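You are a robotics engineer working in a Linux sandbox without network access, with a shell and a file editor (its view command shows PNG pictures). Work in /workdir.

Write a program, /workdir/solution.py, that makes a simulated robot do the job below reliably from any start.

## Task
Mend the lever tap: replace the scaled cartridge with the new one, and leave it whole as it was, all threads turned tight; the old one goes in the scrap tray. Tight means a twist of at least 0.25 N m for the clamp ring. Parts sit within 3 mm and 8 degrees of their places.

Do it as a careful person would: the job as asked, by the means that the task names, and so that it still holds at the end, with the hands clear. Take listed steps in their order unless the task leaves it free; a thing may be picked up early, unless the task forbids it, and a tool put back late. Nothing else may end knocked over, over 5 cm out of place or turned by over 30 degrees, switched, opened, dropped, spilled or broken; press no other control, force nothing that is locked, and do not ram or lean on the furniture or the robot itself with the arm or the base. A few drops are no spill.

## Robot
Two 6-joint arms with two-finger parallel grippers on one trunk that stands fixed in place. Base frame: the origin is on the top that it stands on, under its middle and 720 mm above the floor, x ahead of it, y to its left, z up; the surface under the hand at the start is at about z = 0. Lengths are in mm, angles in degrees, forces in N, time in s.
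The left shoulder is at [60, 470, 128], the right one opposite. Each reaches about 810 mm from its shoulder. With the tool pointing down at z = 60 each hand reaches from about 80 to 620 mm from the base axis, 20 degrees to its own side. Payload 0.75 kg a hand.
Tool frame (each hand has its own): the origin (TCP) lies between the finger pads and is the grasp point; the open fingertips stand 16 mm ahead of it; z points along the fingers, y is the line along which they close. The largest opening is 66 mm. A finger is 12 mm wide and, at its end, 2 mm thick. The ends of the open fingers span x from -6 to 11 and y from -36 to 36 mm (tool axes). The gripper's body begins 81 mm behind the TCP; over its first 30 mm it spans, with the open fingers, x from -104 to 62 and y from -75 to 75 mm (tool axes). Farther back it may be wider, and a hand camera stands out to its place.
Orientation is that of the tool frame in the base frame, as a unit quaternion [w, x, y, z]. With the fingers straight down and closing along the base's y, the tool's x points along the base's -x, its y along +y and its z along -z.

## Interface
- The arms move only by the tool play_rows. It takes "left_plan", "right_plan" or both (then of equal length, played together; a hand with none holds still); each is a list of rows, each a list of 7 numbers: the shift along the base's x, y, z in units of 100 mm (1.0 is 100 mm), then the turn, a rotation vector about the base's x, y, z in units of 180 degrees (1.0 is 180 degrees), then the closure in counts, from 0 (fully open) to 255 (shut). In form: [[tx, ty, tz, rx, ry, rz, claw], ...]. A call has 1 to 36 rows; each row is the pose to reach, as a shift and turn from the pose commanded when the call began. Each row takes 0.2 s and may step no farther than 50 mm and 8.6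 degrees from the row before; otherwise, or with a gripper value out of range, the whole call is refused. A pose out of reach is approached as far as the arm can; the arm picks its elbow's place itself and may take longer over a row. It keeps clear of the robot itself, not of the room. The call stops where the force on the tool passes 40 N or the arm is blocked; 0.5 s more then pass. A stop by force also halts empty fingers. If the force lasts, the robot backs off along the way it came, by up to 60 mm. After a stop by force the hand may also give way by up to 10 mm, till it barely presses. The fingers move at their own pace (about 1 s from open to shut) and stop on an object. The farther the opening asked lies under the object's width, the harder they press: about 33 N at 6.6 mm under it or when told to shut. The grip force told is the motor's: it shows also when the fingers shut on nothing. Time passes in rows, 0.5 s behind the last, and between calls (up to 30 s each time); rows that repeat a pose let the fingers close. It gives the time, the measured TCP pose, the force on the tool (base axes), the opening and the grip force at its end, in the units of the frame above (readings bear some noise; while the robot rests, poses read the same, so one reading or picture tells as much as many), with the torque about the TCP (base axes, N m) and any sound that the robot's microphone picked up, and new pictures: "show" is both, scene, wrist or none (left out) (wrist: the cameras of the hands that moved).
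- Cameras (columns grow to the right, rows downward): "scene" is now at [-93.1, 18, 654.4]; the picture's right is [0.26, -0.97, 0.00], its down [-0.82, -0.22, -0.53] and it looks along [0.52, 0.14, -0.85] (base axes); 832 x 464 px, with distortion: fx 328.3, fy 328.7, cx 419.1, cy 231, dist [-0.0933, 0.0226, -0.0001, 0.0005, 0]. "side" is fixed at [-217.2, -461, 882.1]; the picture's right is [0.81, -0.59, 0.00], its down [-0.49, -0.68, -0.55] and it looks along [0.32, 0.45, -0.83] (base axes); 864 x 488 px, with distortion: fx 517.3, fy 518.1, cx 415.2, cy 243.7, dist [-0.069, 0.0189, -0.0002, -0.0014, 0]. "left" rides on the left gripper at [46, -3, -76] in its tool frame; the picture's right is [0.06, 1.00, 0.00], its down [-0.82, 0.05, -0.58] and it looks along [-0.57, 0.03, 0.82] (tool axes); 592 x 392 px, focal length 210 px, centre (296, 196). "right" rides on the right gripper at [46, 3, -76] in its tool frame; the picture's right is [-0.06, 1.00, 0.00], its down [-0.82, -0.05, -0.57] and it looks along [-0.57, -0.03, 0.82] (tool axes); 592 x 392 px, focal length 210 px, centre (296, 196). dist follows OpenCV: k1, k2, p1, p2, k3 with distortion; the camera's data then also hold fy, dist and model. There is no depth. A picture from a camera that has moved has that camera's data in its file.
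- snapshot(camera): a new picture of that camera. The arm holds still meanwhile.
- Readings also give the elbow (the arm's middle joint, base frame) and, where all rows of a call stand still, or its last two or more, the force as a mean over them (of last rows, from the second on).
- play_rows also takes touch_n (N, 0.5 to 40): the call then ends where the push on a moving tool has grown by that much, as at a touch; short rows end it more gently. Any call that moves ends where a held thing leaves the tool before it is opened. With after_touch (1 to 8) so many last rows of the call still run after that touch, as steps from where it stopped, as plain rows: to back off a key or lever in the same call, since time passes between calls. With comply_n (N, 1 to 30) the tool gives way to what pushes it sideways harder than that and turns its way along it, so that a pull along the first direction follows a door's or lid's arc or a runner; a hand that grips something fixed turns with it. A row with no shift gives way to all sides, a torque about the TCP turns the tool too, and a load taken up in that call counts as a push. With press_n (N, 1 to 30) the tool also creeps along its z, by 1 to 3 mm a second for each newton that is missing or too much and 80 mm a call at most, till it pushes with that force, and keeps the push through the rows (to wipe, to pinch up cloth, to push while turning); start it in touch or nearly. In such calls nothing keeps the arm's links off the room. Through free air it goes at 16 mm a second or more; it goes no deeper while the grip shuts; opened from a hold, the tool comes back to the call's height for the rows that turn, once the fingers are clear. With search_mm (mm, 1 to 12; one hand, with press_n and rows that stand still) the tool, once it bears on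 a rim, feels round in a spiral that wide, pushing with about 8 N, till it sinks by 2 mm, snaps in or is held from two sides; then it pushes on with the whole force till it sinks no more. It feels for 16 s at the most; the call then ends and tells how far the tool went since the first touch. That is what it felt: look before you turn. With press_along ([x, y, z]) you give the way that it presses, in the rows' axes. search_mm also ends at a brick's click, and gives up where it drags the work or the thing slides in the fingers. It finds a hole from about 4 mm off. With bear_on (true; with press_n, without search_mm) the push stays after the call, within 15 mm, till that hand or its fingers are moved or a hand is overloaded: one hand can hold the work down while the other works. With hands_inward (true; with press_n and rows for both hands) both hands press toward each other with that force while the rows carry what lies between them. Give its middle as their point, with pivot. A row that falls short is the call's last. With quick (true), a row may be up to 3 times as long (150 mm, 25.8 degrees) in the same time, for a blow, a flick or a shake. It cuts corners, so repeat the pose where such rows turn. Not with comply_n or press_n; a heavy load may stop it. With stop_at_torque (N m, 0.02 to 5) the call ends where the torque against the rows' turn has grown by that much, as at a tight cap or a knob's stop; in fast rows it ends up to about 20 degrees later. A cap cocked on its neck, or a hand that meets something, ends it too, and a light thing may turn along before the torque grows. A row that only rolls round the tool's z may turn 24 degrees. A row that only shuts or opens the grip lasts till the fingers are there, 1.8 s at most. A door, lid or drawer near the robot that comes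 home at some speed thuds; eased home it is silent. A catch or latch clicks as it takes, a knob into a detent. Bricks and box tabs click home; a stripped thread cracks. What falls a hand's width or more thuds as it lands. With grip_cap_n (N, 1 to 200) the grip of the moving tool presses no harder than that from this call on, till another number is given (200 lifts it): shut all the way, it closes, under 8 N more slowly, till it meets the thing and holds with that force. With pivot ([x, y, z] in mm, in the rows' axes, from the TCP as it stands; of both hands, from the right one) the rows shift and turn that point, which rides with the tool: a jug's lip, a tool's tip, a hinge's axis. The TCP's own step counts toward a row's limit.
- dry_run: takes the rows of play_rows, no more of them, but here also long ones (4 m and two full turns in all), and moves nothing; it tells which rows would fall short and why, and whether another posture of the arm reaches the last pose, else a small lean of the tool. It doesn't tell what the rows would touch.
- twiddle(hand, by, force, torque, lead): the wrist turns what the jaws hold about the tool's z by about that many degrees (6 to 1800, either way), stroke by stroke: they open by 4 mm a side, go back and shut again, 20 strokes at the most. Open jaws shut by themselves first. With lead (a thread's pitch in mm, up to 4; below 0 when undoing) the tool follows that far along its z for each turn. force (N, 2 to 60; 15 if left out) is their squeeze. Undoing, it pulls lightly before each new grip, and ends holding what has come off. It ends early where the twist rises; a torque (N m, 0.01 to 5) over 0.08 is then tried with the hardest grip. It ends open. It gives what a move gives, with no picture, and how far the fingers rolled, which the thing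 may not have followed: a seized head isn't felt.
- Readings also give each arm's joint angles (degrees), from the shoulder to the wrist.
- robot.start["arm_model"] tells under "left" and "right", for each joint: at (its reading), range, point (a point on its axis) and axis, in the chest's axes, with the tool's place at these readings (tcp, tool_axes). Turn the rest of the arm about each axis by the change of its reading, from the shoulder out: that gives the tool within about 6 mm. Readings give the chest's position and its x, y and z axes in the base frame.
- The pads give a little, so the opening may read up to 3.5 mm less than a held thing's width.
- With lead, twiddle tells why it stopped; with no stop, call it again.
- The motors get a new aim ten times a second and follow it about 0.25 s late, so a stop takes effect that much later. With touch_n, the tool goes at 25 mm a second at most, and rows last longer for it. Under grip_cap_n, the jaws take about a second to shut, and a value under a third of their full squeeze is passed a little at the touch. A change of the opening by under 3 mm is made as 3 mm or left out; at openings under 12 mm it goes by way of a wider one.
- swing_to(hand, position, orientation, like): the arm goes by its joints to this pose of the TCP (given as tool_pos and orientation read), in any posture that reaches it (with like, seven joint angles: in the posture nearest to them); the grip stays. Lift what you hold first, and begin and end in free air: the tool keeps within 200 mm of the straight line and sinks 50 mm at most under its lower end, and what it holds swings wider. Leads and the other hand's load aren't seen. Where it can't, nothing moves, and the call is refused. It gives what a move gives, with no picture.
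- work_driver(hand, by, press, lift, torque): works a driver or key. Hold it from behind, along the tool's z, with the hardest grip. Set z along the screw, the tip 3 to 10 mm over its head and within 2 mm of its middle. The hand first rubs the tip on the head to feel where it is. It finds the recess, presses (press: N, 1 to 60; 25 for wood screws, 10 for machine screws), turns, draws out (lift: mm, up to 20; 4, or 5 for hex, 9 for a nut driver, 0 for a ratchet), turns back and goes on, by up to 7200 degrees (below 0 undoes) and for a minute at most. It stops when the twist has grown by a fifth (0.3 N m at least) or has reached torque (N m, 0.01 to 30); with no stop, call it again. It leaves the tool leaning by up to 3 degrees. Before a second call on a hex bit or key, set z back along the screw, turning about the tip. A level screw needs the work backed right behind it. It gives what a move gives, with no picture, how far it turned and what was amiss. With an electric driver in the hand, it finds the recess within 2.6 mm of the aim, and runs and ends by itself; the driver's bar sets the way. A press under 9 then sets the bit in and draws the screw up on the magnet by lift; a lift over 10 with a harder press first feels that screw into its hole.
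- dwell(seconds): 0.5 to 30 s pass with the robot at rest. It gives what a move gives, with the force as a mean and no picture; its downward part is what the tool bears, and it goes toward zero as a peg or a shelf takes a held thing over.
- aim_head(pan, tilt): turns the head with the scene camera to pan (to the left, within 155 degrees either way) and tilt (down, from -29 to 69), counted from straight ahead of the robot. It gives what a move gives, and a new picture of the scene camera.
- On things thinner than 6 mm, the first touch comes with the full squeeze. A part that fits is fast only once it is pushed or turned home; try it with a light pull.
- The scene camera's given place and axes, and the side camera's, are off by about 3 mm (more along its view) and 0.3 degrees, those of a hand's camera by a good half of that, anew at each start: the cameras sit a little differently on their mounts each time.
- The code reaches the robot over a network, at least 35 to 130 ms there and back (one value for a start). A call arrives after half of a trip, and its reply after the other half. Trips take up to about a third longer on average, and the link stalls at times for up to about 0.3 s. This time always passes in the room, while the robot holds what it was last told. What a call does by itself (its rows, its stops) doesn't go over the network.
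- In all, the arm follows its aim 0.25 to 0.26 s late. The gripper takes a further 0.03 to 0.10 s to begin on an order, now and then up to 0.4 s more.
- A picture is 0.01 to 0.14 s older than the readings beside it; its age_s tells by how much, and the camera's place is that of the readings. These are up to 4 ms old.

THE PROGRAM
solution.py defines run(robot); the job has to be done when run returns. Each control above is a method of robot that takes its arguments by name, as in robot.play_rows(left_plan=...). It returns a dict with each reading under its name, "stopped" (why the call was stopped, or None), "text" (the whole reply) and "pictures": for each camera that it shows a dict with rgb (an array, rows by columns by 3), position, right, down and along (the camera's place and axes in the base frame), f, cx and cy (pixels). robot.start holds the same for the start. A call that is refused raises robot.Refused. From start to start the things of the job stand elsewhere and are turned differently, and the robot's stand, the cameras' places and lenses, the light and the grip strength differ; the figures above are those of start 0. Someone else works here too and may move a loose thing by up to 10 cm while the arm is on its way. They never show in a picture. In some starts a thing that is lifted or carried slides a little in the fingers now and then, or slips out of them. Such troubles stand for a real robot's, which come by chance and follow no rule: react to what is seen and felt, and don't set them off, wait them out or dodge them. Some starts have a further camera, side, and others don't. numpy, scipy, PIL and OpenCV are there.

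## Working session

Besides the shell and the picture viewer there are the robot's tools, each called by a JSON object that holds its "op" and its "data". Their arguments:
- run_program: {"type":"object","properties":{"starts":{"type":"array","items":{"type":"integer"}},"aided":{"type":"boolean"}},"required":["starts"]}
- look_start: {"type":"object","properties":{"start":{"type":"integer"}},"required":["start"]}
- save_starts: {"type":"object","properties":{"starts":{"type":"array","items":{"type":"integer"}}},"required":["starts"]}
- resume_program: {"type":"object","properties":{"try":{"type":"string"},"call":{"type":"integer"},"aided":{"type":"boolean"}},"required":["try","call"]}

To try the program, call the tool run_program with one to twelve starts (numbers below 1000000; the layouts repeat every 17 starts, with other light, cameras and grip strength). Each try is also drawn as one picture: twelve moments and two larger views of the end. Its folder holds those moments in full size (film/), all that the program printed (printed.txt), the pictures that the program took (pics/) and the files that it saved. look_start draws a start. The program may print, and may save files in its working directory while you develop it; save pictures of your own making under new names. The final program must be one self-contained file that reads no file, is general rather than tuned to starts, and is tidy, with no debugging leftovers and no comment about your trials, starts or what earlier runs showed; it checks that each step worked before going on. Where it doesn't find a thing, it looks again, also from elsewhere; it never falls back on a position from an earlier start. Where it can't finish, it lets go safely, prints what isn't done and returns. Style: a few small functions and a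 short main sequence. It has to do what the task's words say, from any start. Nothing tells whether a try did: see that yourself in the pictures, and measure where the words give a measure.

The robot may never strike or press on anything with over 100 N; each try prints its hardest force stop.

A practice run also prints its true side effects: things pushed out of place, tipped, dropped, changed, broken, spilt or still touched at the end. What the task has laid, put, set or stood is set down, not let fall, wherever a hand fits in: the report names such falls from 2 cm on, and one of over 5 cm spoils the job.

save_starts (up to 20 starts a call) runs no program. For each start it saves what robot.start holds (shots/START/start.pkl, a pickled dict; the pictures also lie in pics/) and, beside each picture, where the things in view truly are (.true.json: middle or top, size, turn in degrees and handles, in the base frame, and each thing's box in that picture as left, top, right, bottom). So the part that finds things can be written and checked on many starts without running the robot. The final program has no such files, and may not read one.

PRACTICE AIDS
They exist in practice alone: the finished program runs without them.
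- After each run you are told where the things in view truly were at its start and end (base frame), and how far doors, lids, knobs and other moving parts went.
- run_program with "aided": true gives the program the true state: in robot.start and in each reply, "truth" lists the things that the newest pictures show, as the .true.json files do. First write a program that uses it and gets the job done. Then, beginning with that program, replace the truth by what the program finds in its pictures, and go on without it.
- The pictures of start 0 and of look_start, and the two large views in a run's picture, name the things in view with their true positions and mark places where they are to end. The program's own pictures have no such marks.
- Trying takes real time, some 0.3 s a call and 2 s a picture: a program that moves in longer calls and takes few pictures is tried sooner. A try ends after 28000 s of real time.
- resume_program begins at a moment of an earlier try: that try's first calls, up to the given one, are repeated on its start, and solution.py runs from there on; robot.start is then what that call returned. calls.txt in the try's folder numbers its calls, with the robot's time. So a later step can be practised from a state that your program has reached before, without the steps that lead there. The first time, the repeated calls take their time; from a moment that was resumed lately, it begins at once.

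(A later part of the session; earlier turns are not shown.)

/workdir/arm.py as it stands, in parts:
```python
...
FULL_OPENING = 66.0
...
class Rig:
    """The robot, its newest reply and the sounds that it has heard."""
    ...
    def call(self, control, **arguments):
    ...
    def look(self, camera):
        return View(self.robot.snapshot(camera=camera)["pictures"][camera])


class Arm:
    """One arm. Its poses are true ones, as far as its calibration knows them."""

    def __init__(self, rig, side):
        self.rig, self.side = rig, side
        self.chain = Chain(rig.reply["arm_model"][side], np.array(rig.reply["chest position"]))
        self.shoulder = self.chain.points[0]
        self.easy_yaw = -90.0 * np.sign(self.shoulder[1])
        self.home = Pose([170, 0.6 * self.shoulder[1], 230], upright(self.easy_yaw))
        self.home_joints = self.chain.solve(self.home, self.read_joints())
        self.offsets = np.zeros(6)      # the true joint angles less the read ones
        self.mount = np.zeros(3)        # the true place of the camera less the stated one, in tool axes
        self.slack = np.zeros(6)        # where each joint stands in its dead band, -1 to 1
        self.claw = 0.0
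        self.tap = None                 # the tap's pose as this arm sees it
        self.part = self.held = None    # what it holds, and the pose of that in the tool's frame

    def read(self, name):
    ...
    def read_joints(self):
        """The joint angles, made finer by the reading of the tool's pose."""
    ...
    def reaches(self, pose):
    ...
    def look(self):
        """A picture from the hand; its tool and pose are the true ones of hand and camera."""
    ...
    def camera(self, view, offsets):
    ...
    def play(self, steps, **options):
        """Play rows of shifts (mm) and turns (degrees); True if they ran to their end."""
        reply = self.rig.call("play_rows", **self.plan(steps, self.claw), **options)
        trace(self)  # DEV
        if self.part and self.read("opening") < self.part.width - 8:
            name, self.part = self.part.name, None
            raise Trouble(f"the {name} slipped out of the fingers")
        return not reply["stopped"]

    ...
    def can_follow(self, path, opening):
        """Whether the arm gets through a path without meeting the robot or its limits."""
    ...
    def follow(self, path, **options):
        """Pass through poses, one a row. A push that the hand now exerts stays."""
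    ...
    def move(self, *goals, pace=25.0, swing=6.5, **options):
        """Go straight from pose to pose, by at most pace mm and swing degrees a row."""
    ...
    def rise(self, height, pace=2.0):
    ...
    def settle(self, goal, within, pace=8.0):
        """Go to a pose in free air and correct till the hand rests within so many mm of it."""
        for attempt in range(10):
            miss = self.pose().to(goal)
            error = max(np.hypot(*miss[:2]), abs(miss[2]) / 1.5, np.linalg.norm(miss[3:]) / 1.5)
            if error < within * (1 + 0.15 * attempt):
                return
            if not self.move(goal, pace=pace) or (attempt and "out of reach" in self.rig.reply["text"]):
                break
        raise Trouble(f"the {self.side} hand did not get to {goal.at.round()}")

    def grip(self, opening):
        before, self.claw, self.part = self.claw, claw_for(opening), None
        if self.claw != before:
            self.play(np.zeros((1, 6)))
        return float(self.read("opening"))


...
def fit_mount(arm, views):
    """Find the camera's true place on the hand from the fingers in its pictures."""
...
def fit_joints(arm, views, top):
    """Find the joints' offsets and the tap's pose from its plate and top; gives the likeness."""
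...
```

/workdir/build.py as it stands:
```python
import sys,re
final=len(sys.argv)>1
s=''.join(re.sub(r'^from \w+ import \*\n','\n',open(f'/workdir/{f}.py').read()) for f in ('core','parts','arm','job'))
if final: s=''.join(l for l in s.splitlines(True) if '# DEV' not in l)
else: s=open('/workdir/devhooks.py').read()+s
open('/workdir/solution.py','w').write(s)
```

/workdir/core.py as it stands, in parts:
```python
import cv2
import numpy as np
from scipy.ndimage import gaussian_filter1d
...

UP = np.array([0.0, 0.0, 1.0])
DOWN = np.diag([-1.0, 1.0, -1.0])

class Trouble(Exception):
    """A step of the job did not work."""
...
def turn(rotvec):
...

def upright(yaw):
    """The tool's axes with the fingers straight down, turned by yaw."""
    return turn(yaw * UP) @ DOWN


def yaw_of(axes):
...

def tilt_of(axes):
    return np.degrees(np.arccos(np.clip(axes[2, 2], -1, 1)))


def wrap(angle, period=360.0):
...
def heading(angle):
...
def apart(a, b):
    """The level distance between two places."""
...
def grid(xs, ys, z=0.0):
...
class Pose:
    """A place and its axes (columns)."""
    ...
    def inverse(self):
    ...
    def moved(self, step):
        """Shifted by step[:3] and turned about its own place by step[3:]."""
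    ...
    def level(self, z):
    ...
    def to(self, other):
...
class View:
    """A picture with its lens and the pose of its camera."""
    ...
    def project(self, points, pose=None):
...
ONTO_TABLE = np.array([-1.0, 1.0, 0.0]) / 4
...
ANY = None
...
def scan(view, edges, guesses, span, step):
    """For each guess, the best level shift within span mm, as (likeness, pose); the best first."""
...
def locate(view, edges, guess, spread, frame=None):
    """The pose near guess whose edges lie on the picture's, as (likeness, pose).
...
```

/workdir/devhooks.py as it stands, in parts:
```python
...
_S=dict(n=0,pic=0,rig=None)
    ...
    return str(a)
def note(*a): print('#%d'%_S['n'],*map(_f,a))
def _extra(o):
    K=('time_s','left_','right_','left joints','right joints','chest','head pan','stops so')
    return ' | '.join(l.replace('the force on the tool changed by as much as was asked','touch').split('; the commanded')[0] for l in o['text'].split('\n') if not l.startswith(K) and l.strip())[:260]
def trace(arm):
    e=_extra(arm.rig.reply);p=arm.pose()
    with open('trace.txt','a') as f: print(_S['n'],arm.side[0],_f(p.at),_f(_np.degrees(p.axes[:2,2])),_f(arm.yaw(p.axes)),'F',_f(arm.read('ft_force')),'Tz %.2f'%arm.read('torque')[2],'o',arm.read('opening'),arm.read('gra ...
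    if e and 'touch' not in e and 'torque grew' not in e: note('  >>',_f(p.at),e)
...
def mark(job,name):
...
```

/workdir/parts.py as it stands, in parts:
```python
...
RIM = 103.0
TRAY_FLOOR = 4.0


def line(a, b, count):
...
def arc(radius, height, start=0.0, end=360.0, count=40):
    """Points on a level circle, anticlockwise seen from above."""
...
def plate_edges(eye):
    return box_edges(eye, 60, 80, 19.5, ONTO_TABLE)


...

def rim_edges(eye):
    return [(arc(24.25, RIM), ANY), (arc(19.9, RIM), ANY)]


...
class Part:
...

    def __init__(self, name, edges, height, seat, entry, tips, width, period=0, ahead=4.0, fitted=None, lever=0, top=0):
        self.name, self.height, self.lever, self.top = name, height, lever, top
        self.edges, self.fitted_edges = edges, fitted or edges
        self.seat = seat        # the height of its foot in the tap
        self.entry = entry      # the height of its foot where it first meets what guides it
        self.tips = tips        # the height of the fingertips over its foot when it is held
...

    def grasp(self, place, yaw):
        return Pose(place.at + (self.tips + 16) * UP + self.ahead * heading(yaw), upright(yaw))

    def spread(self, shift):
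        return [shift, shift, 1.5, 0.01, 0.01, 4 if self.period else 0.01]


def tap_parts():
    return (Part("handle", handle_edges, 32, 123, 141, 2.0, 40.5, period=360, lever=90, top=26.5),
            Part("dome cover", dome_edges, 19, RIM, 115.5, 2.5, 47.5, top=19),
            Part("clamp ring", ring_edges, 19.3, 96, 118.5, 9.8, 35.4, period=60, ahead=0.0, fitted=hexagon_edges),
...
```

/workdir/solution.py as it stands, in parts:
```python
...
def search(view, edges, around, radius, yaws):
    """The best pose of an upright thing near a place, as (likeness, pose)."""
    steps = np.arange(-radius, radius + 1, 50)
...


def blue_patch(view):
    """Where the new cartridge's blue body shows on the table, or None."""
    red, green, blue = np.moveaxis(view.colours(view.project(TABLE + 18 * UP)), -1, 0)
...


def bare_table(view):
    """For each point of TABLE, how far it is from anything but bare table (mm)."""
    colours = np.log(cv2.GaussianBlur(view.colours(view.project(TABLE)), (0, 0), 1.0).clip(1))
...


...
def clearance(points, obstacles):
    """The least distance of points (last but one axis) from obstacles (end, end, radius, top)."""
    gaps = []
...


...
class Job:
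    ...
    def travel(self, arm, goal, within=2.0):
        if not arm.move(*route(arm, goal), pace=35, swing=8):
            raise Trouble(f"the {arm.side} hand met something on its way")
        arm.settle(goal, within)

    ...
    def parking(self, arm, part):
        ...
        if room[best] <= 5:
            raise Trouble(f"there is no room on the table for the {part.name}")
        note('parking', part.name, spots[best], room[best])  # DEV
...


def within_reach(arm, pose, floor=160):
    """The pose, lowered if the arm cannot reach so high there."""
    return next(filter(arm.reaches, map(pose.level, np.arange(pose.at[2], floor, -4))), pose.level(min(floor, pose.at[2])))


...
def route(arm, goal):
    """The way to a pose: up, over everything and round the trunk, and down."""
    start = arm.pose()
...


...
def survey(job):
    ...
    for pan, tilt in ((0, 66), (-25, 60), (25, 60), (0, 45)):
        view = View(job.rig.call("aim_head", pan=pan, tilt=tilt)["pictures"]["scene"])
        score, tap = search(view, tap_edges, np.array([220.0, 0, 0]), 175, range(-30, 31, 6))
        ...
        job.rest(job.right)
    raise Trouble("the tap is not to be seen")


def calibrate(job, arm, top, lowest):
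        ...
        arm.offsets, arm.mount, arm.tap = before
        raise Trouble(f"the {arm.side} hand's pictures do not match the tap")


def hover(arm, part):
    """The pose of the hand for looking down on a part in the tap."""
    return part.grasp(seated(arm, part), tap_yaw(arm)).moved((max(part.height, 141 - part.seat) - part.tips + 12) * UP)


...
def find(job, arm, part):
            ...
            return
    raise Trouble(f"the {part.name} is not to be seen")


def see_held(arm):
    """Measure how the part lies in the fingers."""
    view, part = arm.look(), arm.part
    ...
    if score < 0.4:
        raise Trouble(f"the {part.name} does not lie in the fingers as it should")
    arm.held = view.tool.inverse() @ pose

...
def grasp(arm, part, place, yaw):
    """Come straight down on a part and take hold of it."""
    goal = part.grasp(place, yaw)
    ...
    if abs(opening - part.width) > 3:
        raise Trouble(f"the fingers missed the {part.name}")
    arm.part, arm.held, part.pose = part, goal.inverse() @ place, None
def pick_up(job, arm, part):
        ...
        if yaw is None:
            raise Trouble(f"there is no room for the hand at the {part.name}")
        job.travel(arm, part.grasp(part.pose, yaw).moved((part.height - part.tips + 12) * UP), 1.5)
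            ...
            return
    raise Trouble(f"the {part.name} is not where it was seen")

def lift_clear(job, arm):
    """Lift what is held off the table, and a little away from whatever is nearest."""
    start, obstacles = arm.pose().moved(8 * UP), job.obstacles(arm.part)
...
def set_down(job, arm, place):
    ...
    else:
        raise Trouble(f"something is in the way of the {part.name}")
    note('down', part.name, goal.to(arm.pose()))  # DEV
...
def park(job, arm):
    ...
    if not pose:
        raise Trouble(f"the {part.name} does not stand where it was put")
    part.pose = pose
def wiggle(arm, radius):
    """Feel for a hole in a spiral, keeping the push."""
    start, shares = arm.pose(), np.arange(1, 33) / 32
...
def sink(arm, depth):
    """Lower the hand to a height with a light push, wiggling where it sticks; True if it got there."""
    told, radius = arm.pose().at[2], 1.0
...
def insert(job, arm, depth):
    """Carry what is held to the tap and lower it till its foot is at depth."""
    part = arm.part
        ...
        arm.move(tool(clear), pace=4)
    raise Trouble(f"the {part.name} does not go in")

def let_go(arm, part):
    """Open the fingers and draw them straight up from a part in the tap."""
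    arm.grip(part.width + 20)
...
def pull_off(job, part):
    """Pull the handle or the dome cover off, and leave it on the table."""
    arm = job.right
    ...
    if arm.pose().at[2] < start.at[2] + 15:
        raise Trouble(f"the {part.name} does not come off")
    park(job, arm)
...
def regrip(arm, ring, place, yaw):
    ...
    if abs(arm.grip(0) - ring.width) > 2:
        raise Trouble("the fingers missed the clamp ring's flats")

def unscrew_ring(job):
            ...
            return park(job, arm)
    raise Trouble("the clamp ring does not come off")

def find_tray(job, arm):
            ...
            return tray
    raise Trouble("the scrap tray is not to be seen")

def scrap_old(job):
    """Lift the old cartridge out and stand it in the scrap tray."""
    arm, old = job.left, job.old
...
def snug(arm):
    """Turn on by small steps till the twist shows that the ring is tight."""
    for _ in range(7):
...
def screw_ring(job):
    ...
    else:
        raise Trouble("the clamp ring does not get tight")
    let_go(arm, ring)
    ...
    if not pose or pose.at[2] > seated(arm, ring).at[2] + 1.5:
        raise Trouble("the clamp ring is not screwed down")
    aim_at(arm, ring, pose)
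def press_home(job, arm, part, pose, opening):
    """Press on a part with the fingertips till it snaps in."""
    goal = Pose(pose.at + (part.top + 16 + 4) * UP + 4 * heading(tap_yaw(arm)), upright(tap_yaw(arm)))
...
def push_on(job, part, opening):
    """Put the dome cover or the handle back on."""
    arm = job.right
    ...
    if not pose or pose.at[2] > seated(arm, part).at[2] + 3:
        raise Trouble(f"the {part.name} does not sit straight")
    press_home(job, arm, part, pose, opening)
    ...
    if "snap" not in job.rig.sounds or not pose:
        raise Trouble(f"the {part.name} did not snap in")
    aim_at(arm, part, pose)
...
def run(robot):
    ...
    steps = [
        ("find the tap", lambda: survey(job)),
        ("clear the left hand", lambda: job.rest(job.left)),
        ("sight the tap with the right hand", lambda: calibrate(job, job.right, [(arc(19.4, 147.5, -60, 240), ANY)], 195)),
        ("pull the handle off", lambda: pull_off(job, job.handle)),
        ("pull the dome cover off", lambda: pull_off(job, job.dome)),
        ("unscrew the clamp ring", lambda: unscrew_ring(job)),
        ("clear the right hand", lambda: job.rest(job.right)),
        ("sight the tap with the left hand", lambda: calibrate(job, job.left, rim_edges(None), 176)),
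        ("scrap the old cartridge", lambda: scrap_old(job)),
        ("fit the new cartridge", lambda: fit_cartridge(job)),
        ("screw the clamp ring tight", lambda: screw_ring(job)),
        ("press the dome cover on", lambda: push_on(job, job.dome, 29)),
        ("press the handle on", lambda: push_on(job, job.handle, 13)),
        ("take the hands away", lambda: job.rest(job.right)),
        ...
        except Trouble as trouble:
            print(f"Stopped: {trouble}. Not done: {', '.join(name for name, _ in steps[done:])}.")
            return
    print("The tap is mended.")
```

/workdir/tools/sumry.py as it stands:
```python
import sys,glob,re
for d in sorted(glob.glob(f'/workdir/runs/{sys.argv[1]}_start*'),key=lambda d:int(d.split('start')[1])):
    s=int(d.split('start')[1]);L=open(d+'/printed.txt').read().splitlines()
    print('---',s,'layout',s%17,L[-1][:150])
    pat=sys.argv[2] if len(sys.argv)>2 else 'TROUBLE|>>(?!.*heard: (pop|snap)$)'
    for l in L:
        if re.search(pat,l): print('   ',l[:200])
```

```bash
cd /workdir && cp job.py old/job_v1.py && python3 - <<'E'
s=open('core.py').read()
s=s.replace('''def upright(yaw):
    """The tool's axes with the fingers straight down, turned by yaw."""
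    return turn(yaw * UP) @ DOWN
''','''def upright(yaw, lean=0.0):
    """The tool's axes with the fingers down, turned by yaw and leant about their closing line."""
    return turn(yaw * UP) @ DOWN @ turn([0, lean, 0])
''')
s=s.replace('''def tilt_of(axes):''','''def lean_of(axes):
    return np.degrees(np.arctan2(axes[2, 0], -axes[2, 2]))


def tilt_of(axes):''')
open('core.py','w').write(s)

s=open('parts.py').read()
s=s.replace('''def rim_edges(eye):''','''def leaflet_edges(eye):
    corners = np.array([[65, 210, 132], [0, 210, 0], [0, -210, 0], [65, -210, 132]], float)
    return [(line(0.97 * a + 0.03 * b, 0.03 * a + 0.97 * b, 20), ONTO_TABLE) for a, b in zip(corners, corners[1:])]


def rim_edges(eye):''')
s=s.replace('''    def grasp(self, place, yaw):
        return Pose(place.at + (self.tips + 16) * UP + self.ahead * heading(yaw), upright(yaw))
''','''    def grasp(self, at, yaw, lean=0.0):
        """The tool's pose for holding the part where it stands upright."""
        axes = upright(yaw, lean)
        return Pose(at + (self.tips + 6) * UP - axes @ [self.ahead, 0, 10], axes)
''')
open('parts.py','w').write(s)

s=open('arm.py').read()
s=s.replace('''        self.home = Pose([170, 0.6 * self.shoulder[1], 230], upright(self.easy_yaw))
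''','''        self.lean = lean                # how it leans at the tap, to reach that far
        self.home = Pose([240, 0.85 * self.shoulder[1], 280], upright(self.easy_yaw))
''')
s=s.replace('def __init__(self, rig, side):','def __init__(self, rig, side, lean):')
a=s.index('        for attempt in range(10):');b=s.index('    def grip(self')
s=s[:a]+'''        for attempt in range(10):
            miss = self.pose().to(goal)
            error = max(np.hypot(*miss[:2]), abs(miss[2]) / 1.5, np.linalg.norm(miss[3:]) / 1.5)
            if error < within * (1 + 0.15 * attempt) + 0.5 * max(attempt - 5, 0):
                return
            if not self.move(goal, pace=pace) or (attempt and "out of reach" in self.rig.reply["text"]):
                break
        raise Trouble(f"the {self.side} hand did not get to {goal.at.round()}")

'''+s[b:]
s=s.replace("        trace(self)  # DEV","        trace(self, steps, options)  # DEV")
open('arm.py','w').write(s)

s=open('devhooks.py').read()
s=s.replace("def note(*a): print('#%d'%_S['n'],*map(_f,a))","""def note(*a):
    with open('log.txt','a') as f: print('#%d'%_S['n'],*map(_f,a),file=f)""")
s=s.replace("def trace(arm):\n","""def trace(arm,steps,options):
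    with open('moves.pkl','ab') as f: _pickle.dump(dict(n=_S['n'],side=arm.side,steps=_np.array(steps),options=options,claw=arm.claw,q=arm.read_joints(),w=_np.r_[arm.read('ft_force'),arm.read('torque')],extra=_extra(arm.rig.reply),slack=arm.slack,offsets=arm.offsets,part=arm.part and arm.part.name),f)
""")
open('devhooks.py','w').write(s)
s=open('tools/sumry.py').read()
s=s.replace("    for l in L:","    for l in open(d+'/log.txt').read().splitlines():")
open('tools/sumry.py','w').write(s)
E
cat > job.py <<'E'
from arm import *

# ---------------------------------------------------------------- finding things

SEEN = 0.5      # the likeness from which a thing counts as found
TABLE = grid(np.arange(-140, 400, 2), np.arange(-460, 460, 2))


def best_of(found):
    return max(found, key=lambda entry: entry[0], default=(0.0, None))


def search(view, edges, around, radius, yaws):
    """The best pose of an upright thing near a place, as (likeness, pose)."""
    steps = np.arange(-radius, radius + 1, 50)
    guesses = [Pose(around + offset).turned(yaw) for offset in grid(steps, steps).reshape(-1, 3) for yaw in yaws]
    found = scan(view, edges, guesses, 26, max(2, view.pose.at[2] / 200))
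    return best_of(locate(view, edges, pose, [2, 2, 0.5, 0.01, 0.01, 4]) for _, pose in found[:4])


def blue_patch(view):
    """Where the new cartridge's blue body shows on the table, or None."""
    red, green, blue = np.moveaxis(view.colours(view.project(TABLE + 18 * UP)), -1, 0)
    is_blue = (blue - green > 0.2 * blue + 5) & (blue - red > 0.4 * blue + 5)
    area = cv2.GaussianBlur(4 * cv2.boxFilter(is_blue.astype(np.float32), -1, (19, 19), normalize=False), (0, 0), 3)
    return Pose(TABLE.reshape(-1, 3)[area.argmax()]) if area.max() > 40 else None


def from_above(view, height=0.0):
    """The logarithms of the colours over TABLE."""
    return np.log(cv2.GaussianBlur(view.colours(view.project(TABLE + height * UP)), (0, 0), 1.0).clip(1))


def bare_table(view):
    """For each point of TABLE, how far it is from anything but bare table (mm)."""
    colours = from_above(view)
    red, green, blue = np.moveaxis(colours, -1, 0)
    usual = np.median(colours[green - red > 0.05], axis=0)
    bare = ((green - red > 0.5 * (usual[1] - usual[0])) & (np.abs(green - blue - usual[1] + usual[2]) < 0.2)
            & (green > usual[1] - 0.9))
    return 2 * cv2.distanceTransform(cv2.medianBlur(bare.astype(np.uint8), 5), cv2.DIST_L2, 5)


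def newcomers(before, after):
    """The places on the table where something has appeared between two pictures, the plainest first."""
    change = from_above(after, 15).clip(3) - from_above(before, 15).clip(3)
    change = cv2.GaussianBlur(np.linalg.norm(change - np.median(change, axis=(0, 1)), axis=-1), (0, 0), 6)
    peaks = (change == cv2.dilate(change, np.ones((25, 25)))) & (change > 0.12) & (bare_table(after) < 12)
    return TABLE[peaks][np.argsort(-change[peaks])]


# ---------------------------------------------------------------- room for the hand

def hand_points(opening):
    """Points on the outside of fingers, rail, motor and camera, in the tool's frame."""
    fingers = [[x, y, 16 - up] for up in (0, 20, 40, 65) for x in (-1 - 0.16 * up, 9 + 0.31 * up)
               for y in (opening / 2, opening / 2 + 3 + 0.55 * up)]
    body = [[25, 82, -69], [-25, 82, -69], [25, 45, -69], [-25, 45, -69],
            [-104, 25, -81], [-85, 50, -81], [-65, 25, -81], [62, 15, -65]]
    half = np.array(fingers + body, float)
    return np.vstack([half, half * [1, -1, 1]])


def clearance(points, obstacles):
    """The least distance of points (last but one axis) from obstacles (end, end, radius, top)."""
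    gaps = []
    for a, b, radius, top in obstacles:
        a, way = np.array(a[:2]), np.subtract(b[:2], a[:2])
        share = np.clip((points[..., :2] - a) @ way / (way @ way + 1e-9), 0, 1)
        aside, above = apart(points[..., :2], a + share[..., None] * way) - radius, points[..., 2] - top
        gaps.append(np.where(above > 0, np.hypot(aside.clip(0), above), aside).min(-1))
    return np.min(gaps, axis=0)


def placed_shape(place, shape):
    return [(place @ [*a, 0], place @ [*b, 0], radius, top) for a, b, radius, top in shape] if place else []


# Obstacles are made of upright bars with round ends: their ends (x, y), radius and top.
TAP_SHAPE = [((0, 0), (0, 0), 28, 155), ((0, -20), (0, -100), 13, 83), ((0, -100), (0, -184), 13, 98),
             ((-35, -60), (-35, 60), 30, 22), ((35, -60), (35, 60), 30, 22),
             ((50, 0), (115, -45), 18, 55), ((50, 0), (115, 45), 18, 55)]
LEAFLET_SHAPE = [((x, -200), (x, 200), 25, min(2 * x + 50, 265)) for x in range(20, 200, 30)]
TRUNK_SHAPE = [((0, 0), (0, 0), 22, 700), ((0, 0), (0, 0), 50, 60)]
FOOT_SHAPE = [((0, 0), (0, 0), 116, 60), ((0, 0), (0, 0), 75, 170)]
TRUNK_BERTH = 135.0     # from this far off the hand clears the trunk however it is turned


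def within_reach(arm, pose, floor=160):
    """The pose, lowered if the arm cannot reach so high there."""
    heights = np.arange(pose.at[2], floor, -4)
    return next(filter(arm.reaches, map(pose.level, heights)), pose.level(min(floor, pose.at[2])))


def off_trunk(at):
    return at * np.r_[[max(1, TRUNK_BERTH / apart(at, ORIGIN))] * 2, 1]


def route(arm, goal):
    """The way to a pose: up, over everything and round the trunk, and down."""
    start = arm.pose()
    first, last = (np.r_[pose.at, arm.yaw(pose.axes), lean_of(pose.axes)] for pose in (start, goal))
    if apart(first, last) < 30 and np.abs(last - first)[3:].max() < 15:
        first[2] = last[2] = max(first[2], last[2])
        between = []
    else:
        cruise = 195 if not arm.part else 170 if arm.part.height > 50 else 184
        first[2], last[2] = max(first[2], cruise), max(last[2], cruise)
        between = [Pose(off_trunk(step[:3]), upright(*step[3:])) for step in np.linspace(first, last, 7)]
    return [within_reach(arm, pose) for pose in (start.level(first[2]), *between, goal.level(last[2]))] + [goal]


def travel(arm, goal, within=2.0):
    if not arm.move(*route(arm, goal), pace=35, swing=8):
        raise Trouble(f"the {arm.side} hand met something on its way")
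    arm.settle(goal, within)


def rest(*arms):
    for arm in arms:
        if apart(arm.pose().at, arm.home.at) > 10:
            travel(arm, arm.home, 6)


def carrying(arm, at, yaw):
    """The tool's pose, turned by yaw, at which what it holds stands upright at a place."""
    tool = arm.held.inverse()
    return Pose(at).turned(yaw - yaw_of(tool.axes)) @ tool


class Job:
    """What is known of the table, and where the hands have room on it."""

    def __init__(self, robot):
        self.rig = Rig(robot)
        self.left, self.right = Arm(self.rig, "left", lean=-15.0), Arm(self.rig, "right", lean=0.0)
        self.handle, self.dome, self.ring, self.old, self.new = self.parts = tap_parts()
        self.overview = self.bare = self.leaflet = self.tray = None

    def loose_shapes(self, but):
        return [(part.pose.at, part.pose @ [0, -part.lever, 0], 24 if part.height < 50 else 18, part.height)
                for part in self.parts if part.pose and part is not but]

    def obstacles(self, arm, but):
        shapes = placed_shape(arm.tap, TAP_SHAPE) + placed_shape(self.leaflet, LEAFLET_SHAPE) + TRUNK_SHAPE
        for shoulder in (self.left.shoulder, self.right.shoulder):
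            shapes += placed_shape(Pose(shoulder), FOOT_SHAPE)
        return shapes + self.loose_shapes(but)

    def best_grasp(self, arm, part):
        """The hold on a loose part that leaves most room round the hand, in the part's frame; or None."""
        spins = (50, 70, 90, 110, 130, 270) if part.lever else range(0, 360, part.period or 6)
        holds = [part.grasp(ORIGIN, spin, lean) for spin in spins for lean in (0, -20, 20)]
        points, obstacles, ranked = hand_points(part.width + 20), self.obstacles(arm, part), []
        for hold in holds:
            goal = part.pose @ hold
            room = min(clearance(goal @ points, obstacles), 20)
            effort = 0.03 * abs(arm.yaw(goal.axes) - arm.easy_yaw) + 0.7 * abs(lean_of(hold.axes))
            effort += 0.1 * abs(wrap(yaw_of(hold.axes) - 90)) if part.lever else 0
            if room > -8:
                ranked.append((room - effort, hold))
        for merit, hold in sorted(ranked, key=lambda entry: -entry[0]):
            if arm.reaches(part.pose @ hold) and arm.can_follow(route(arm, part.pose @ hold), part.width + 20):
                note('grasp plan', part.name, yaw_of((part.pose @ hold).axes), lean_of(hold.axes), merit)  # DEV
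                return hold
        return None

    def parking(self, arm):
        """The tool's pose for standing what it holds on a bare spot with room all round."""
        part, spots, ranked = arm.part, TABLE[::5, ::5].reshape(-1, 3), []
        reach = apart(spots, arm.shoulder)
        effort = 0.02 * apart(spots, arm.tap.at) + 0.2 * (np.abs(reach - 310) - 110).clip(0)
        for turned in (0, 45, -45):
            tool = carrying(arm, ORIGIN, arm.easy_yaw + turned)
            spine = tool @ arm.held @ line(ORIGIN, [0, -part.lever, 0], 3)
            bare = np.min([np.roll(self.bare, (-at[:2] / 2).astype(int), (0, 1))[::5, ::5].ravel() for at in spine], 0)
            points = np.vstack([tool @ hand_points(FULL_OPENING), *(arc(24, 0, count=8) + at for at in spine)])
            room = np.minimum(clearance(spots[:, None] + points, self.obstacles(arm, part)), 0.6 * (bare - 25))
            merit = np.where((room > 5) & (reach < 480), np.minimum(room, 24) - effort - 0.1 * abs(turned), -np.inf)
            ranked += [(merit[k], tool.moved(spots[k])) for k in np.argsort(-merit)[:8] if merit[k] > -np.inf]
        for merit, goal in sorted(ranked, key=lambda entry: -entry[0]):
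            if arm.can_follow(route(arm, goal), part.width + 20):
                note('parking', part.name, goal.at, yaw_of(goal.axes), merit)  # DEV
                return goal
        raise Trouble(f"there is no room on the table for the {part.name}")


# ---------------------------------------------------------------- looking

def tap_yaw(arm):
    return arm.easy_yaw + yaw_of(arm.tap.axes)


def seated(arm, part):
    return arm.tap @ Pose(part.seat * UP)


def survey(job):
    """Find tap, tray, leaflet, new cartridge and bare table with the head's camera."""
    rest(job.left, job.right)
    for pan, tilt in ((0, 66), (-25, 60), (25, 60), (0, 45)):
        view = View(job.rig.call("aim_head", pan=pan, tilt=tilt)["pictures"]["scene"])
        score, tap = search(view, tap_edges, np.array([200.0, 0, 0]), 150, range(-30, 31, 6))
        note('survey', score, tap.at, yaw_of(tap.axes))  # DEV
        if score > 0.45:
            job.left.tap = job.right.tap = tap.level(0)
            job.overview, job.bare, job.new.pose = view, bare_table(view), blue_patch(view)
            score, leaflet = search(view, leaflet_edges, np.array([350.0, 0, 0]), 200, range(-30, 31, 3))
            note('leaflet', score, leaflet.at, yaw_of(leaflet.axes))  # DEV
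            job.leaflet = leaflet if score > SEEN else None
            return
    raise Trouble("the tap is not to be seen")


def calibrate(arm, top, lowest):
    """Learn how the arm truly stands, from pictures of the tap's plate and of the edges at its top."""
    views, inward = [], np.sign(arm.shoulder[1]) * np.array([0.0, 1.0, 0.0])
    before = arm.offsets, arm.mount, arm.tap
    arm.grip(FULL_OPENING)
    for stations in (((30, 1.0), (0, 1.0), (0, 0.5), (25, 0.1)), ((45, 0.3), (15, 0.75), (45, 0.9))):
        for up, turned in stations:
            station = Pose(arm.tap.at + (lowest + up) * UP, upright(tap_yaw(arm) - turned * arm.easy_yaw))
            station = next((station.moved(shift * inward) for shift in range(0, 100, 5)
                            if arm.reaches(station.moved((shift - 8) * inward))), station)
            if views:
                arm.settle(station, 4, pace=25)
            else:
                travel(arm, station, 4)
            views.append(arm.look())
        fit_mount(arm, views)
        if fit_joints(arm, views, top) > SEEN:
            return
        arm.offsets, arm.mount, arm.tap = before
        for view in views:
            view.tool, view.pose = arm.camera(view, arm.offsets)
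    raise Trouble(f"the {arm.side} hand's pictures do not match the tap")


def hover(arm, part):
    """The pose of the hand for looking down on a part in the tap."""
    above = max(part.seat + part.height, STEM_TOP) + 12 - part.tips
    return part.grasp(arm.tap.at + above * UP, tap_yaw(arm), arm.lean)


def inspect(arm, part):
    """The pose of a part on the tap, seated or perched, or None if it is not there."""
    arm.grip(FULL_OPENING)
    yaws = range(0, 60, 10) if part.period == 60 else [0]
    for step in ([0, 0, 0], [0, 0, 12, 0, 0, -0.3 * arm.easy_yaw]):
        travel(arm, hover(arm, part).moved(np.array(step)), 1.5)
        view = arm.look()
        score, pose = best_of(locate(view, part.fitted_edges, seated(arm, part).turned(yaw), part.spread(1.5, 2))
                              for yaw in yaws)
        if score < SEEN:
            guesses = [arm.tap @ Pose(z * UP).turned(yaw) for z in np.arange(part.seat, part.entry + 5, 6) for yaw in yaws]
            score, pose = best_of(locate(view, part.fitted_edges, guess, part.spread(3, 3, 8)) for guess in guesses)
            score -= 0.05
        note('inspect', part.name, score, pose.at - seated(arm, part).at, yaw_of(pose.axes), tilt_of(pose.axes))  # DEV
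        if score > SEEN:
            return pose
    return None


def ground(job, arm, at):
    """The place on whatever lies under a point: the tap's plate, the tray or the table."""
    on = lambda thing, x, y: thing and np.all(np.abs(thing.inverse() @ at)[:2] < [x, y])
    return np.r_[at[:2], PLATE_TOP if on(arm.tap, 60, 80) else TRAY_FLOOR if on(job.tray, 50, 65) else 0.0]


def sight(job, arm, part, around):
    """Look for a loose part where it was last seen, else near a place; True if it is there."""
    view = arm.look()
    score, pose = locate(view, part.edges, part.pose, part.spread(4)) if part.pose else (0.0, None)
    if score < SEEN + 0.1:
        score, pose = search(view, part.edges, ground(job, arm, around), 50, np.arange(0, part.period or 1, 10))
        if pose:
            score, pose = locate(view, part.edges, pose, part.spread(2))
    note('sight', part.name, score, pose and pose.at, pose and yaw_of(pose.axes))  # DEV
    others = job.loose_shapes(part)
    seen = score > SEEN and not (others and clearance(pose.at[None], others) < 0)
    part.pose = pose if seen else None
    return seen


def look_at(job, arm, part, at):
    """Bring the hand's camera over a place and look for a part there."""
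    hold = part.pose and job.best_grasp(arm, part)
    stations = [(part.pose @ hold).level(124)] if hold else []
    stations += [Pose(off_trunk(at), upright(arm.easy_yaw + turned, lean)).level(170)
                 for turned, lean in ((0, 0), (0, -20), (-45, 0), (45, 0), (0, -35))]
    for station in stations:
        if arm.reaches(station) and arm.can_follow(route(arm, station), FULL_OPENING):
            travel(arm, station, 3)
            return sight(job, arm, part, at)
    return False


def find(job, arm, part):
    """Find a loose part: where it was last seen, where the table has changed, else all round the tap."""
    arm.grip(FULL_OPENING)
    if part.pose and look_at(job, arm, part, part.pose.at):
        return
    part.pose = None
    rest(job.left, job.right)
    places = list(newcomers(job.overview, job.rig.look("scene")))
    places = [at for at in places if clearance(at[None], job.loose_shapes(part) + TRUNK_SHAPE) > 10][:5]
    note('newcomers', *places)  # DEV
    for at in places + [arm.tap.at + offset for offset in arc(100, 0, count=6)]:
        if look_at(job, arm, part, at):
            return
    raise Trouble(f"the {part.name} is not to be seen")


def see_held(arm):
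    """Measure how the part lies in the fingers."""
    view, part = arm.look(), arm.part
    pads, guess = view.tool @ Pose([4, 0, 11]), view.tool @ arm.held
    spread = np.array([2, 0.15, 2.5, 0.3, 2.5, 3 if part.lever else 0.2])
    score, pose = locate(view, part.edges, guess, spread, pads)
    if score < SEEN:
        slid = [pads @ Pose([0, 0, down], turn([0, tip, 0])) @ pads.inverse() for down in (0, 5) for tip in (-12, 0, 12)]
        score, pose = best_of(locate(view, part.edges, slide @ guess, 1.5 * spread, pads) for slide in slid)
    note('held', part.name, score, (view.tool.inverse() @ pose).at, arm.held.to(view.tool.inverse() @ pose))  # DEV
    if score < 0.4:
        raise Trouble(f"the {part.name} does not lie in the fingers as it should")
    arm.held = view.tool.inverse() @ pose


# ---------------------------------------------------------------- handling

def grasp(arm, part, place, goal):
    """Come straight down on a part and take hold of it."""
    arm.grip(part.width + 20)
    arm.settle(goal.level(max(arm.pose().at[2] - 1, goal.at[2])), 1.5)
    arm.settle(goal, 0.8)
    opening = arm.grip(0)
    note('grasp', part.name, opening, goal.to(arm.pose()))  # DEV
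    if abs(opening - part.width) > 3:
        raise Trouble(f"the fingers missed the {part.name}")
    arm.part, arm.held, part.pose = part, goal.inverse() @ place, None


def lift_clear(job, arm):
    """Lift what is held off the table, and a little away from whatever is nearest."""
    start, obstacles = arm.pose().moved(8 * UP), job.obstacles(arm, arm.part)
    points = np.vstack([hand_points(arm.part.width), arm.held @ arc(20, 0, count=8)])
    steps = [np.zeros(3), *arc(12, 0, count=8)]
    step = max(steps, key=lambda step: min(clearance(start.moved(step) @ points, obstacles), 12))
    arm.move(start, start.moved(step), pace=6)


def pick_up(job, arm, part):
    """Take a loose part after a last look from close by; one that lies awkwardly is first stood elsewhere."""
    for _ in range(5):
        find(job, arm, part)
        hold = job.best_grasp(arm, part)
        if not hold:
            raise Trouble(f"there is no room for the hand at the {part.name}")
        travel(arm, (part.pose @ hold).moved((part.height - part.tips + 12) * UP), 1.5)
        score, place = locate(arm.look(), part.edges, part.pose, part.spread(2))
        note('close', part.name, score, part.pose.to(place))  # DEV
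        if score > SEEN and apart(place.at, part.pose.at) < 6:
            grasp(arm, part, place, place @ hold)
            lift_clear(job, arm)
            if abs(lean_of(hold.axes)) < 1 or part is job.old:
                return
            park(job, arm)
    raise Trouble(f"the {part.name} is not where it was seen")


def set_down(job, arm, goal):
    """Lower what is held till it stands, let go, and see that it stays."""
    part = arm.part
    travel(arm, goal.moved(18 * UP))
    for _ in range(3):
        arm.move(goal.moved(-10 * UP), pace=2, touch_n=6)
        if arm.pose().at[2] < goal.at[2] + 10:
            break
    else:
        raise Trouble(f"something is in the way of the {part.name}")
    note('down', part.name, goal.to(arm.pose()))  # DEV
    place = arm.pose() @ arm.held
    part.pose = Pose(ground(job, arm, place.at)).turned(yaw_of(place.axes))
    arm.grip(part.width + 20)
    arm.rise(part.height - part.tips + 14, pace=8)
    if not sight(job, arm, part, place.at):
        raise Trouble(f"the {part.name} does not stand where it was put")


def park(job, arm):
    """Leave what is held on the table."""
    patch = job.new.pose and blue_patch(job.rig.look("scene"))
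    if patch and apart(patch.at, job.new.pose.at) > 25:
        job.new.pose = patch
    set_down(job, arm, job.parking(arm))


def draw_off(arm, part, place):
    """Take hold of a part on the tap and pull it straight up till it is clear."""
    grasp(arm, part, place, part.grasp(place.at, tap_yaw(arm), arm.lean))
    start, height = arm.pose(), arm.tap.at[2] + clear_height(part) + 6 - place.at[2]
    arm.move(start.moved(height * UP), pace=5)
    note('pull', part.name, arm.pose().at - start.at, arm.read('opening'), arm.read('ft_force'))  # DEV
    if arm.pose().at[2] < start.at[2] + height - 18:
        arm.grip(part.width + 20)
        raise Trouble(f"the {part.name} does not come off")


def clear_height(part):
    """The height of a part's foot at which it may be carried over the tap."""
    return 10 + (RIM if part.height > 50 else STEM_TOP)


def wiggle(arm, radius):
    """Feel for a hole in a spiral, keeping the push."""
    start, shares = arm.pose(), np.arange(1, 33) / 32
    steps = (radius * np.minimum(1, 1.15 * shares))[:, None] * heading(4 * 360 * shares)
    arm.follow([start.moved(step) for step in [*steps, steps[-1] / 2, ORIGIN]])


def sink(arm, depth):
    """Lower the hand to a height with a light push, wiggling where it sticks; True if it got there."""
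    told, radius = arm.pose().at[2], 1.0
    while radius < 3.6:
        before = arm.pose().at[2]
        aim = max(before - 5.5, depth - 3)
        arm.rise(aim - told)
        told, now = aim, arm.pose().at[2]
        stuck = now > before - 1.2
        note('sink', now - depth, told - depth, arm.pose().at - arm.tap.at, arm.read('ft_force'))  # DEV
        if now < depth + (2.2 if stuck else 0.7):
            break
        if stuck:
            wiggle(arm, radius)
            radius += 0.8
    arm.rise(arm.pose().at[2] - told - 1.5)
    return arm.pose().at[2] < depth + 2.7


def insert(arm, depth):
    """Carry what is held to the tap and lower it till its foot is at depth."""
    part = arm.part

    def tool(height):
        place = arm.tap.moved(height * UP)
        return place @ arm.held.inverse() if part.lever else carrying(arm, place.at, tap_yaw(arm))

    travel(arm, tool(clear_height(part)))
    for _ in range(3):
        see_held(arm)
        arm.settle(tool(clear_height(part)), 1.5)
        arm.settle(tool(part.entry + 7), 0.8, pace=6)
        arm.settle(tool(part.entry + 3.5), 0.45, pace=2)
        note('entry', part.name, tool(part.entry + 3.5).to(arm.pose()))  # DEV
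        if sink(arm, tool(depth).at[2]):
            return
        arm.move(tool(clear_height(part)), pace=4)
    raise Trouble(f"the {part.name} does not go in")


def let_go(arm, part):
    """Open the fingers and draw them straight up from a part in the tap."""
    arm.grip(part.width + 20)
    arm.move(arm.pose().level(hover(arm, part).at[2]), pace=8)


def put_on(job, arm, part, depth):
    """Get a part down to depth on the tap, wherever it now is; gives its pose there."""
    pose = not part.pose and inspect(arm, part)
    for _ in range(3):
        if pose and pose.at[2] < arm.tap.at[2] + depth + 4.5 and tilt_of(pose.axes) < 5:
            return pose
        if pose:
            draw_off(arm, part, pose)
        else:
            pick_up(job, arm, part)
        job.rig.sounds = ""
        insert(arm, depth)
        let_go(arm, part)
        pose = inspect(arm, part)
    raise Trouble(f"the {part.name} does not sit straight")


def aim_at(arm, part, pose):
    """Take the tap's axis from a part that is seated in it."""
    if abs(pose.at[2] - seated(arm, part).at[2]) < 4.5 and tilt_of(pose.axes) < 1:
        arm.tap = Pose([*pose.at[:2], arm.tap.at[2]], arm.tap.axes)


# ---------------------------------------------------------------- the clamp ring

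STROKE, STROKE_LEAD = 120.0, 0.5    # the turn of one stroke, and how far it moves the ring
THREAD_START = 100.5                # the height of the ring's foot as it rests on the thread
TIGHT = 0.55                        # N m as the wrist reads it, its own friction included


def regrip(arm, ring, place, middle):
    """Open, turn to about middle and take the ring by its flats; gives the hand's turn."""
    middle += yaw_of(arm.tap.axes)
    yaw = middle + wrap(yaw_of(place.axes) - middle, 60)
    for higher in (0.8, 2.5, 0.8):
        goal = ring.grasp(place.at + higher * UP, yaw)
        arm.grip(58)
        arm.move(goal.level(max(goal.at[2] + 1, arm.pose().at[2] - 8)), goal, pace=8, swing=20, quick=True)
        arm.settle(goal, 1.4, pace=4)
        if abs(arm.grip(0) - ring.width) < 1.8:
            return yaw
        note('regrip missed', arm.read('opening'), goal.to(arm.pose()))  # DEV
    raise Trouble("the fingers missed the clamp ring's flats")


def unscrew_ring(job):
    """Turn the ring back stroke by stroke till a light pull lifts it, and leave it on the table."""
    arm, ring = job.right, job.ring
    place = not ring.pose and inspect(arm, ring)
    if not place:
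        return find(job, arm, ring)
    aim_at(arm, ring, place)
    for _ in range(16):
        yaw = regrip(arm, ring, place, -45)
        held = Pose(place.at - arm.pose().at).turned(yaw)
        end = Pose(arm.pose().at + STROKE_LEAD * UP, upright(yaw + STROKE))
        arm.move(end, end.moved(6 * UP), pace=3, swing=14, quick=True)
        place = place.moved(STROKE_LEAD * UP)
        note('undo', end.at - arm.tap.at, end.to(arm.pose()), arm.read('opening'), arm.read('ft_force'))  # DEV
        if arm.read("ft_force")[2] > -10 and arm.rise(5) and arm.pose().at[2] > end.at[2] + 4.5:
            arm.part, arm.held = ring, Pose([0, 0, -held.at[2]], DOWN)
            arm.move(carrying(arm, arm.tap.at + clear_height(ring) * UP, yaw + STROKE), pace=5)
            return park(job, arm)
    raise Trouble("the clamp ring does not come off")


def snug(arm):
    """Turn on by small steps till the twist shows that the ring is tight."""
    for _ in range(7):
        arm.follow([arm.pose().turned(-0.8)])
        note('snug', arm.read('torque'), yaw_of(arm.pose().axes))  # DEV
        if arm.read("torque")[2] > TIGHT:
            return True
    return False


def turn_tight(arm, ring):
    """Screw the ring on from the start of its thread; gives how far it is then short of its seat."""
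    short = THREAD_START - ring.seat
    for _ in range(14):
        start = arm.pose()
        end = Pose(start.at - STROKE_LEAD * UP, upright(yaw_of(start.axes) - STROKE))
        stopped = not arm.move(end, swing=8.0 if short > 1.5 * STROKE_LEAD else 2.0, stop_at_torque=0.4)
        tight = stopped and snug(arm)
        yaw = yaw_of(arm.pose().axes)
        short -= STROKE_LEAD * wrap(yaw_of(start.axes) - yaw) / STROKE
        note('screw', short, arm.pose().at - arm.tap.at, yaw, arm.read('torque'), arm.read('opening'))  # DEV
        if tight:
            return short
        regrip(arm, ring, Pose(seated(arm, ring).at + max(short, 0) * UP).turned(yaw), 75)
    raise Trouble("the clamp ring does not get tight")


def screw_ring(job):
    arm, ring = job.right, job.ring
    if not ring.pose:
        unscrew_ring(job)
    pick_up(job, arm, ring)
    insert(arm, THREAD_START)
    short = turn_tight(arm, ring)
    let_go(arm, ring)
    pose = inspect(arm, ring)
    if short > 1.5 or not pose or pose.at[2] > seated(arm, ring).at[2] + 3:
        raise Trouble("the clamp ring is not screwed down")
    aim_at(arm, ring, pose)


# ---------------------------------------------------------------- the other steps

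def pull_off(job, part):
    """Pull the handle or the dome cover off, and leave it on the table."""
    arm = job.right
    place = not part.pose and inspect(arm, part)
    if not place:
        return find(job, arm, part)
    aim_at(arm, part, place)
    draw_off(arm, part, place)
    park(job, arm)


def find_tray(job, arm):
    """Find the scrap tray with the head's camera."""
    rest(arm)
    for _ in range(2):
        score, job.tray = search(job.rig.look("scene"), tray_edges, np.array([150.0, 200, 0]), 175, range(-90, 90, 10))
        note('tray', score, job.tray.at, yaw_of(job.tray.axes))  # DEV
        if score > SEEN:
            return
    job.tray = None
    raise Trouble("the scrap tray is not to be seen")


def over_tray(job, arm):
    """Bring the hand over the scrap tray and see that it is still there."""
    for _ in range(3):
        travel(arm, Pose(job.tray.at, upright(arm.easy_yaw, arm.lean)).moved([0, -15, 0]).level(170), 4)
        score, tray = locate(arm.look(), tray_edges, job.tray, [4, 4, 0.5, 0.01, 0.01, 3])
        note('tray below', score, job.tray.to(tray))  # DEV
        if score > 0.35:
            job.tray = tray
            return
        find_tray(job, arm)
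    raise Trouble("the scrap tray is not where it was seen")


def scrap_old(job):
    """Lift the old cartridge out and stand it in the scrap tray."""
    arm, old = job.left, job.old
    place = not old.pose and inspect(arm, old)
    if place:
        draw_off(arm, old, place)
    else:
        find(job, arm, old)
        if ground(job, arm, old.pose.at)[2] != TRAY_FLOOR:
            pick_up(job, arm, old)
    if arm.part:
        over_tray(job, arm)
        set_down(job, arm, carrying(arm, ground(job, arm, job.tray.at), arm.easy_yaw))
    if ground(job, arm, old.pose.at)[2] != TRAY_FLOOR:
        raise Trouble("the old cartridge is not in the scrap tray")
    rest(arm)


def fit_cartridge(job):
    aim_at(job.right, job.new, put_on(job, job.right, job.new, job.new.seat))


def press_home(job, arm, part, pose):
    """Press on a part with the fingertips till it snaps in."""
    arm.grip(part.press_width)
    arm.settle(Pose(pose.at + (part.top + 20) * UP + 4 * heading(tap_yaw(arm)), upright(tap_yaw(arm))), 0.8)
    pushed, free = 10, arm.rise(-10)
    while free and "snap" not in job.rig.sounds and pushed < 70:
        pushed, free = pushed + 3, arm.rise(-3, pace=1.5)
        note('press', pushed, arm.pose().at - pose.at, arm.read('ft_force'), job.rig.sounds)  # DEV
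    arm.move(arm.pose().moved((pushed * free + 12) * UP), pace=5)


def push_on(job, part):
    """Put the dome cover or the handle back on."""
    arm = job.right
    press_home(job, arm, part, put_on(job, arm, part, part.seat + 1))
    pose = inspect(arm, part)
    if "snap" not in job.rig.sounds or not pose:
        raise Trouble(f"the {part.name} did not snap in")
    aim_at(arm, part, pose)


def back_off(job):
    """Put down whatever the hands hold, and lift them clear."""
    for arm in (job.left, job.right):
        with suppress(Trouble):
            if arm.part:
                park(job, arm)
        with suppress(Trouble):
            for _ in range(3):
                if arm.part:
                    arm.move(arm.pose().level(15), pace=5, touch_n=8)
        with suppress(Trouble):
            arm.grip(FULL_OPENING)
            if arm.pose().at[2] < 170:
                arm.move(within_reach(arm, arm.pose().level(180)), pace=8)


def attempt(job, step):
    """Do a step, beginning it anew where something goes wrong; gives the last trouble, or None."""
    for _ in range(4):
        try:
            step()
            return None
        except Trouble as trouble:
            failure = trouble
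            note('TROUBLE', trouble)  # DEV
            job.rig.look("scene")  # DEV
            back_off(job)
    return failure


def run(robot):
    job = Job(robot)
    steps = [
        ("find the tap", lambda: survey(job)),
        ("sight the tap with the right hand", lambda: calibrate(job.right, [(arc(19.4, 147.5, -60, 240), ANY)], 195)),
        ("pull the handle off", lambda: pull_off(job, job.handle)),
        ("pull the dome cover off", lambda: pull_off(job, job.dome)),
        ("unscrew the clamp ring", lambda: unscrew_ring(job)),
        ("clear the right hand", lambda: rest(job.right)),
        ("find the scrap tray", lambda: find_tray(job, job.left)),
        ("sight the tap with the left hand", lambda: calibrate(job.left, rim_edges(None), 176)),
        ("scrap the old cartridge", lambda: scrap_old(job)),
        ("fit the new cartridge", lambda: fit_cartridge(job)),
        ("screw the clamp ring tight", lambda: screw_ring(job)),
        ("press the dome cover on", lambda: push_on(job, job.dome)),
        ("press the handle on", lambda: push_on(job, job.handle)),
    ]
    for done, (name, step) in enumerate(steps):
        mark(job, name)  # DEV
        trouble = attempt(job, step)
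        if trouble:
            print(f"Stopped: {trouble}. Not done: {', '.join(name for name, _ in steps[done:])}.")
            break
    else:
        print("The tap is mended.")
    attempt(job, lambda: rest(job.left, job.right))
E
python3 - <<'E'
s=open('/workdir/core.py').read()
s=s.replace("import cv2\n","from contextlib import suppress\n\nimport cv2\n",1).replace("UP = np.array([0.0, 0.0, 1.0])\n","ORIGIN = np.zeros(3)\nUP = np.array([0.0, 0.0, 1.0])\n")
open('/workdir/core.py','w').write(s)
s=open('/workdir/parts.py').read()
s=s.replace("TRAY_FLOOR = 4.0\n","STEM_TOP = 141.0\nPLATE_TOP = 19.5\nTRAY_FLOOR = 4.0\n").replace("60, 80, 19.5, ONTO","60, 80, PLATE_TOP, ONTO")
s=s.replace("lever=0, top=0):\n        self.name, self.height, self.lever, self.top = name, height, lever, top","lever=0, top=0, press_width=0):\n        self.name, self.height, self.lever, self.top, self.press_width = name, height, lever, top, press_width")
s=s.replace('''    def spread(self, shift):
        return [shift, shift, 1.5, 0.01, 0.01, 4 if self.period else 0.01]''','''    def spread(self, shift, rise=1.5, tilt=0.01):
        return [shift, shift, rise, tilt, tilt, 4 if self.period else 0.01]''')
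s=s.replace("123, 141, 2.0","123, STEM_TOP, 2.0").replace("top=26.5)","top=26.5, press_width=13)").replace("47.5, top=19)","47.5, top=19, press_width=29)")
open('/workdir/parts.py','w').write(s)
E
python3 build.py; cd tmp; python3 - <<'E'
import sys;sys.path.insert(0,'/workdir')
from solution import *
a=upright(30,-15);print(yaw_of(a),lean_of(a),a[:,2])
E
```

```text
29.999999999999996 -15.000000000000002 [ 0.2  0.1 -1. ]
```

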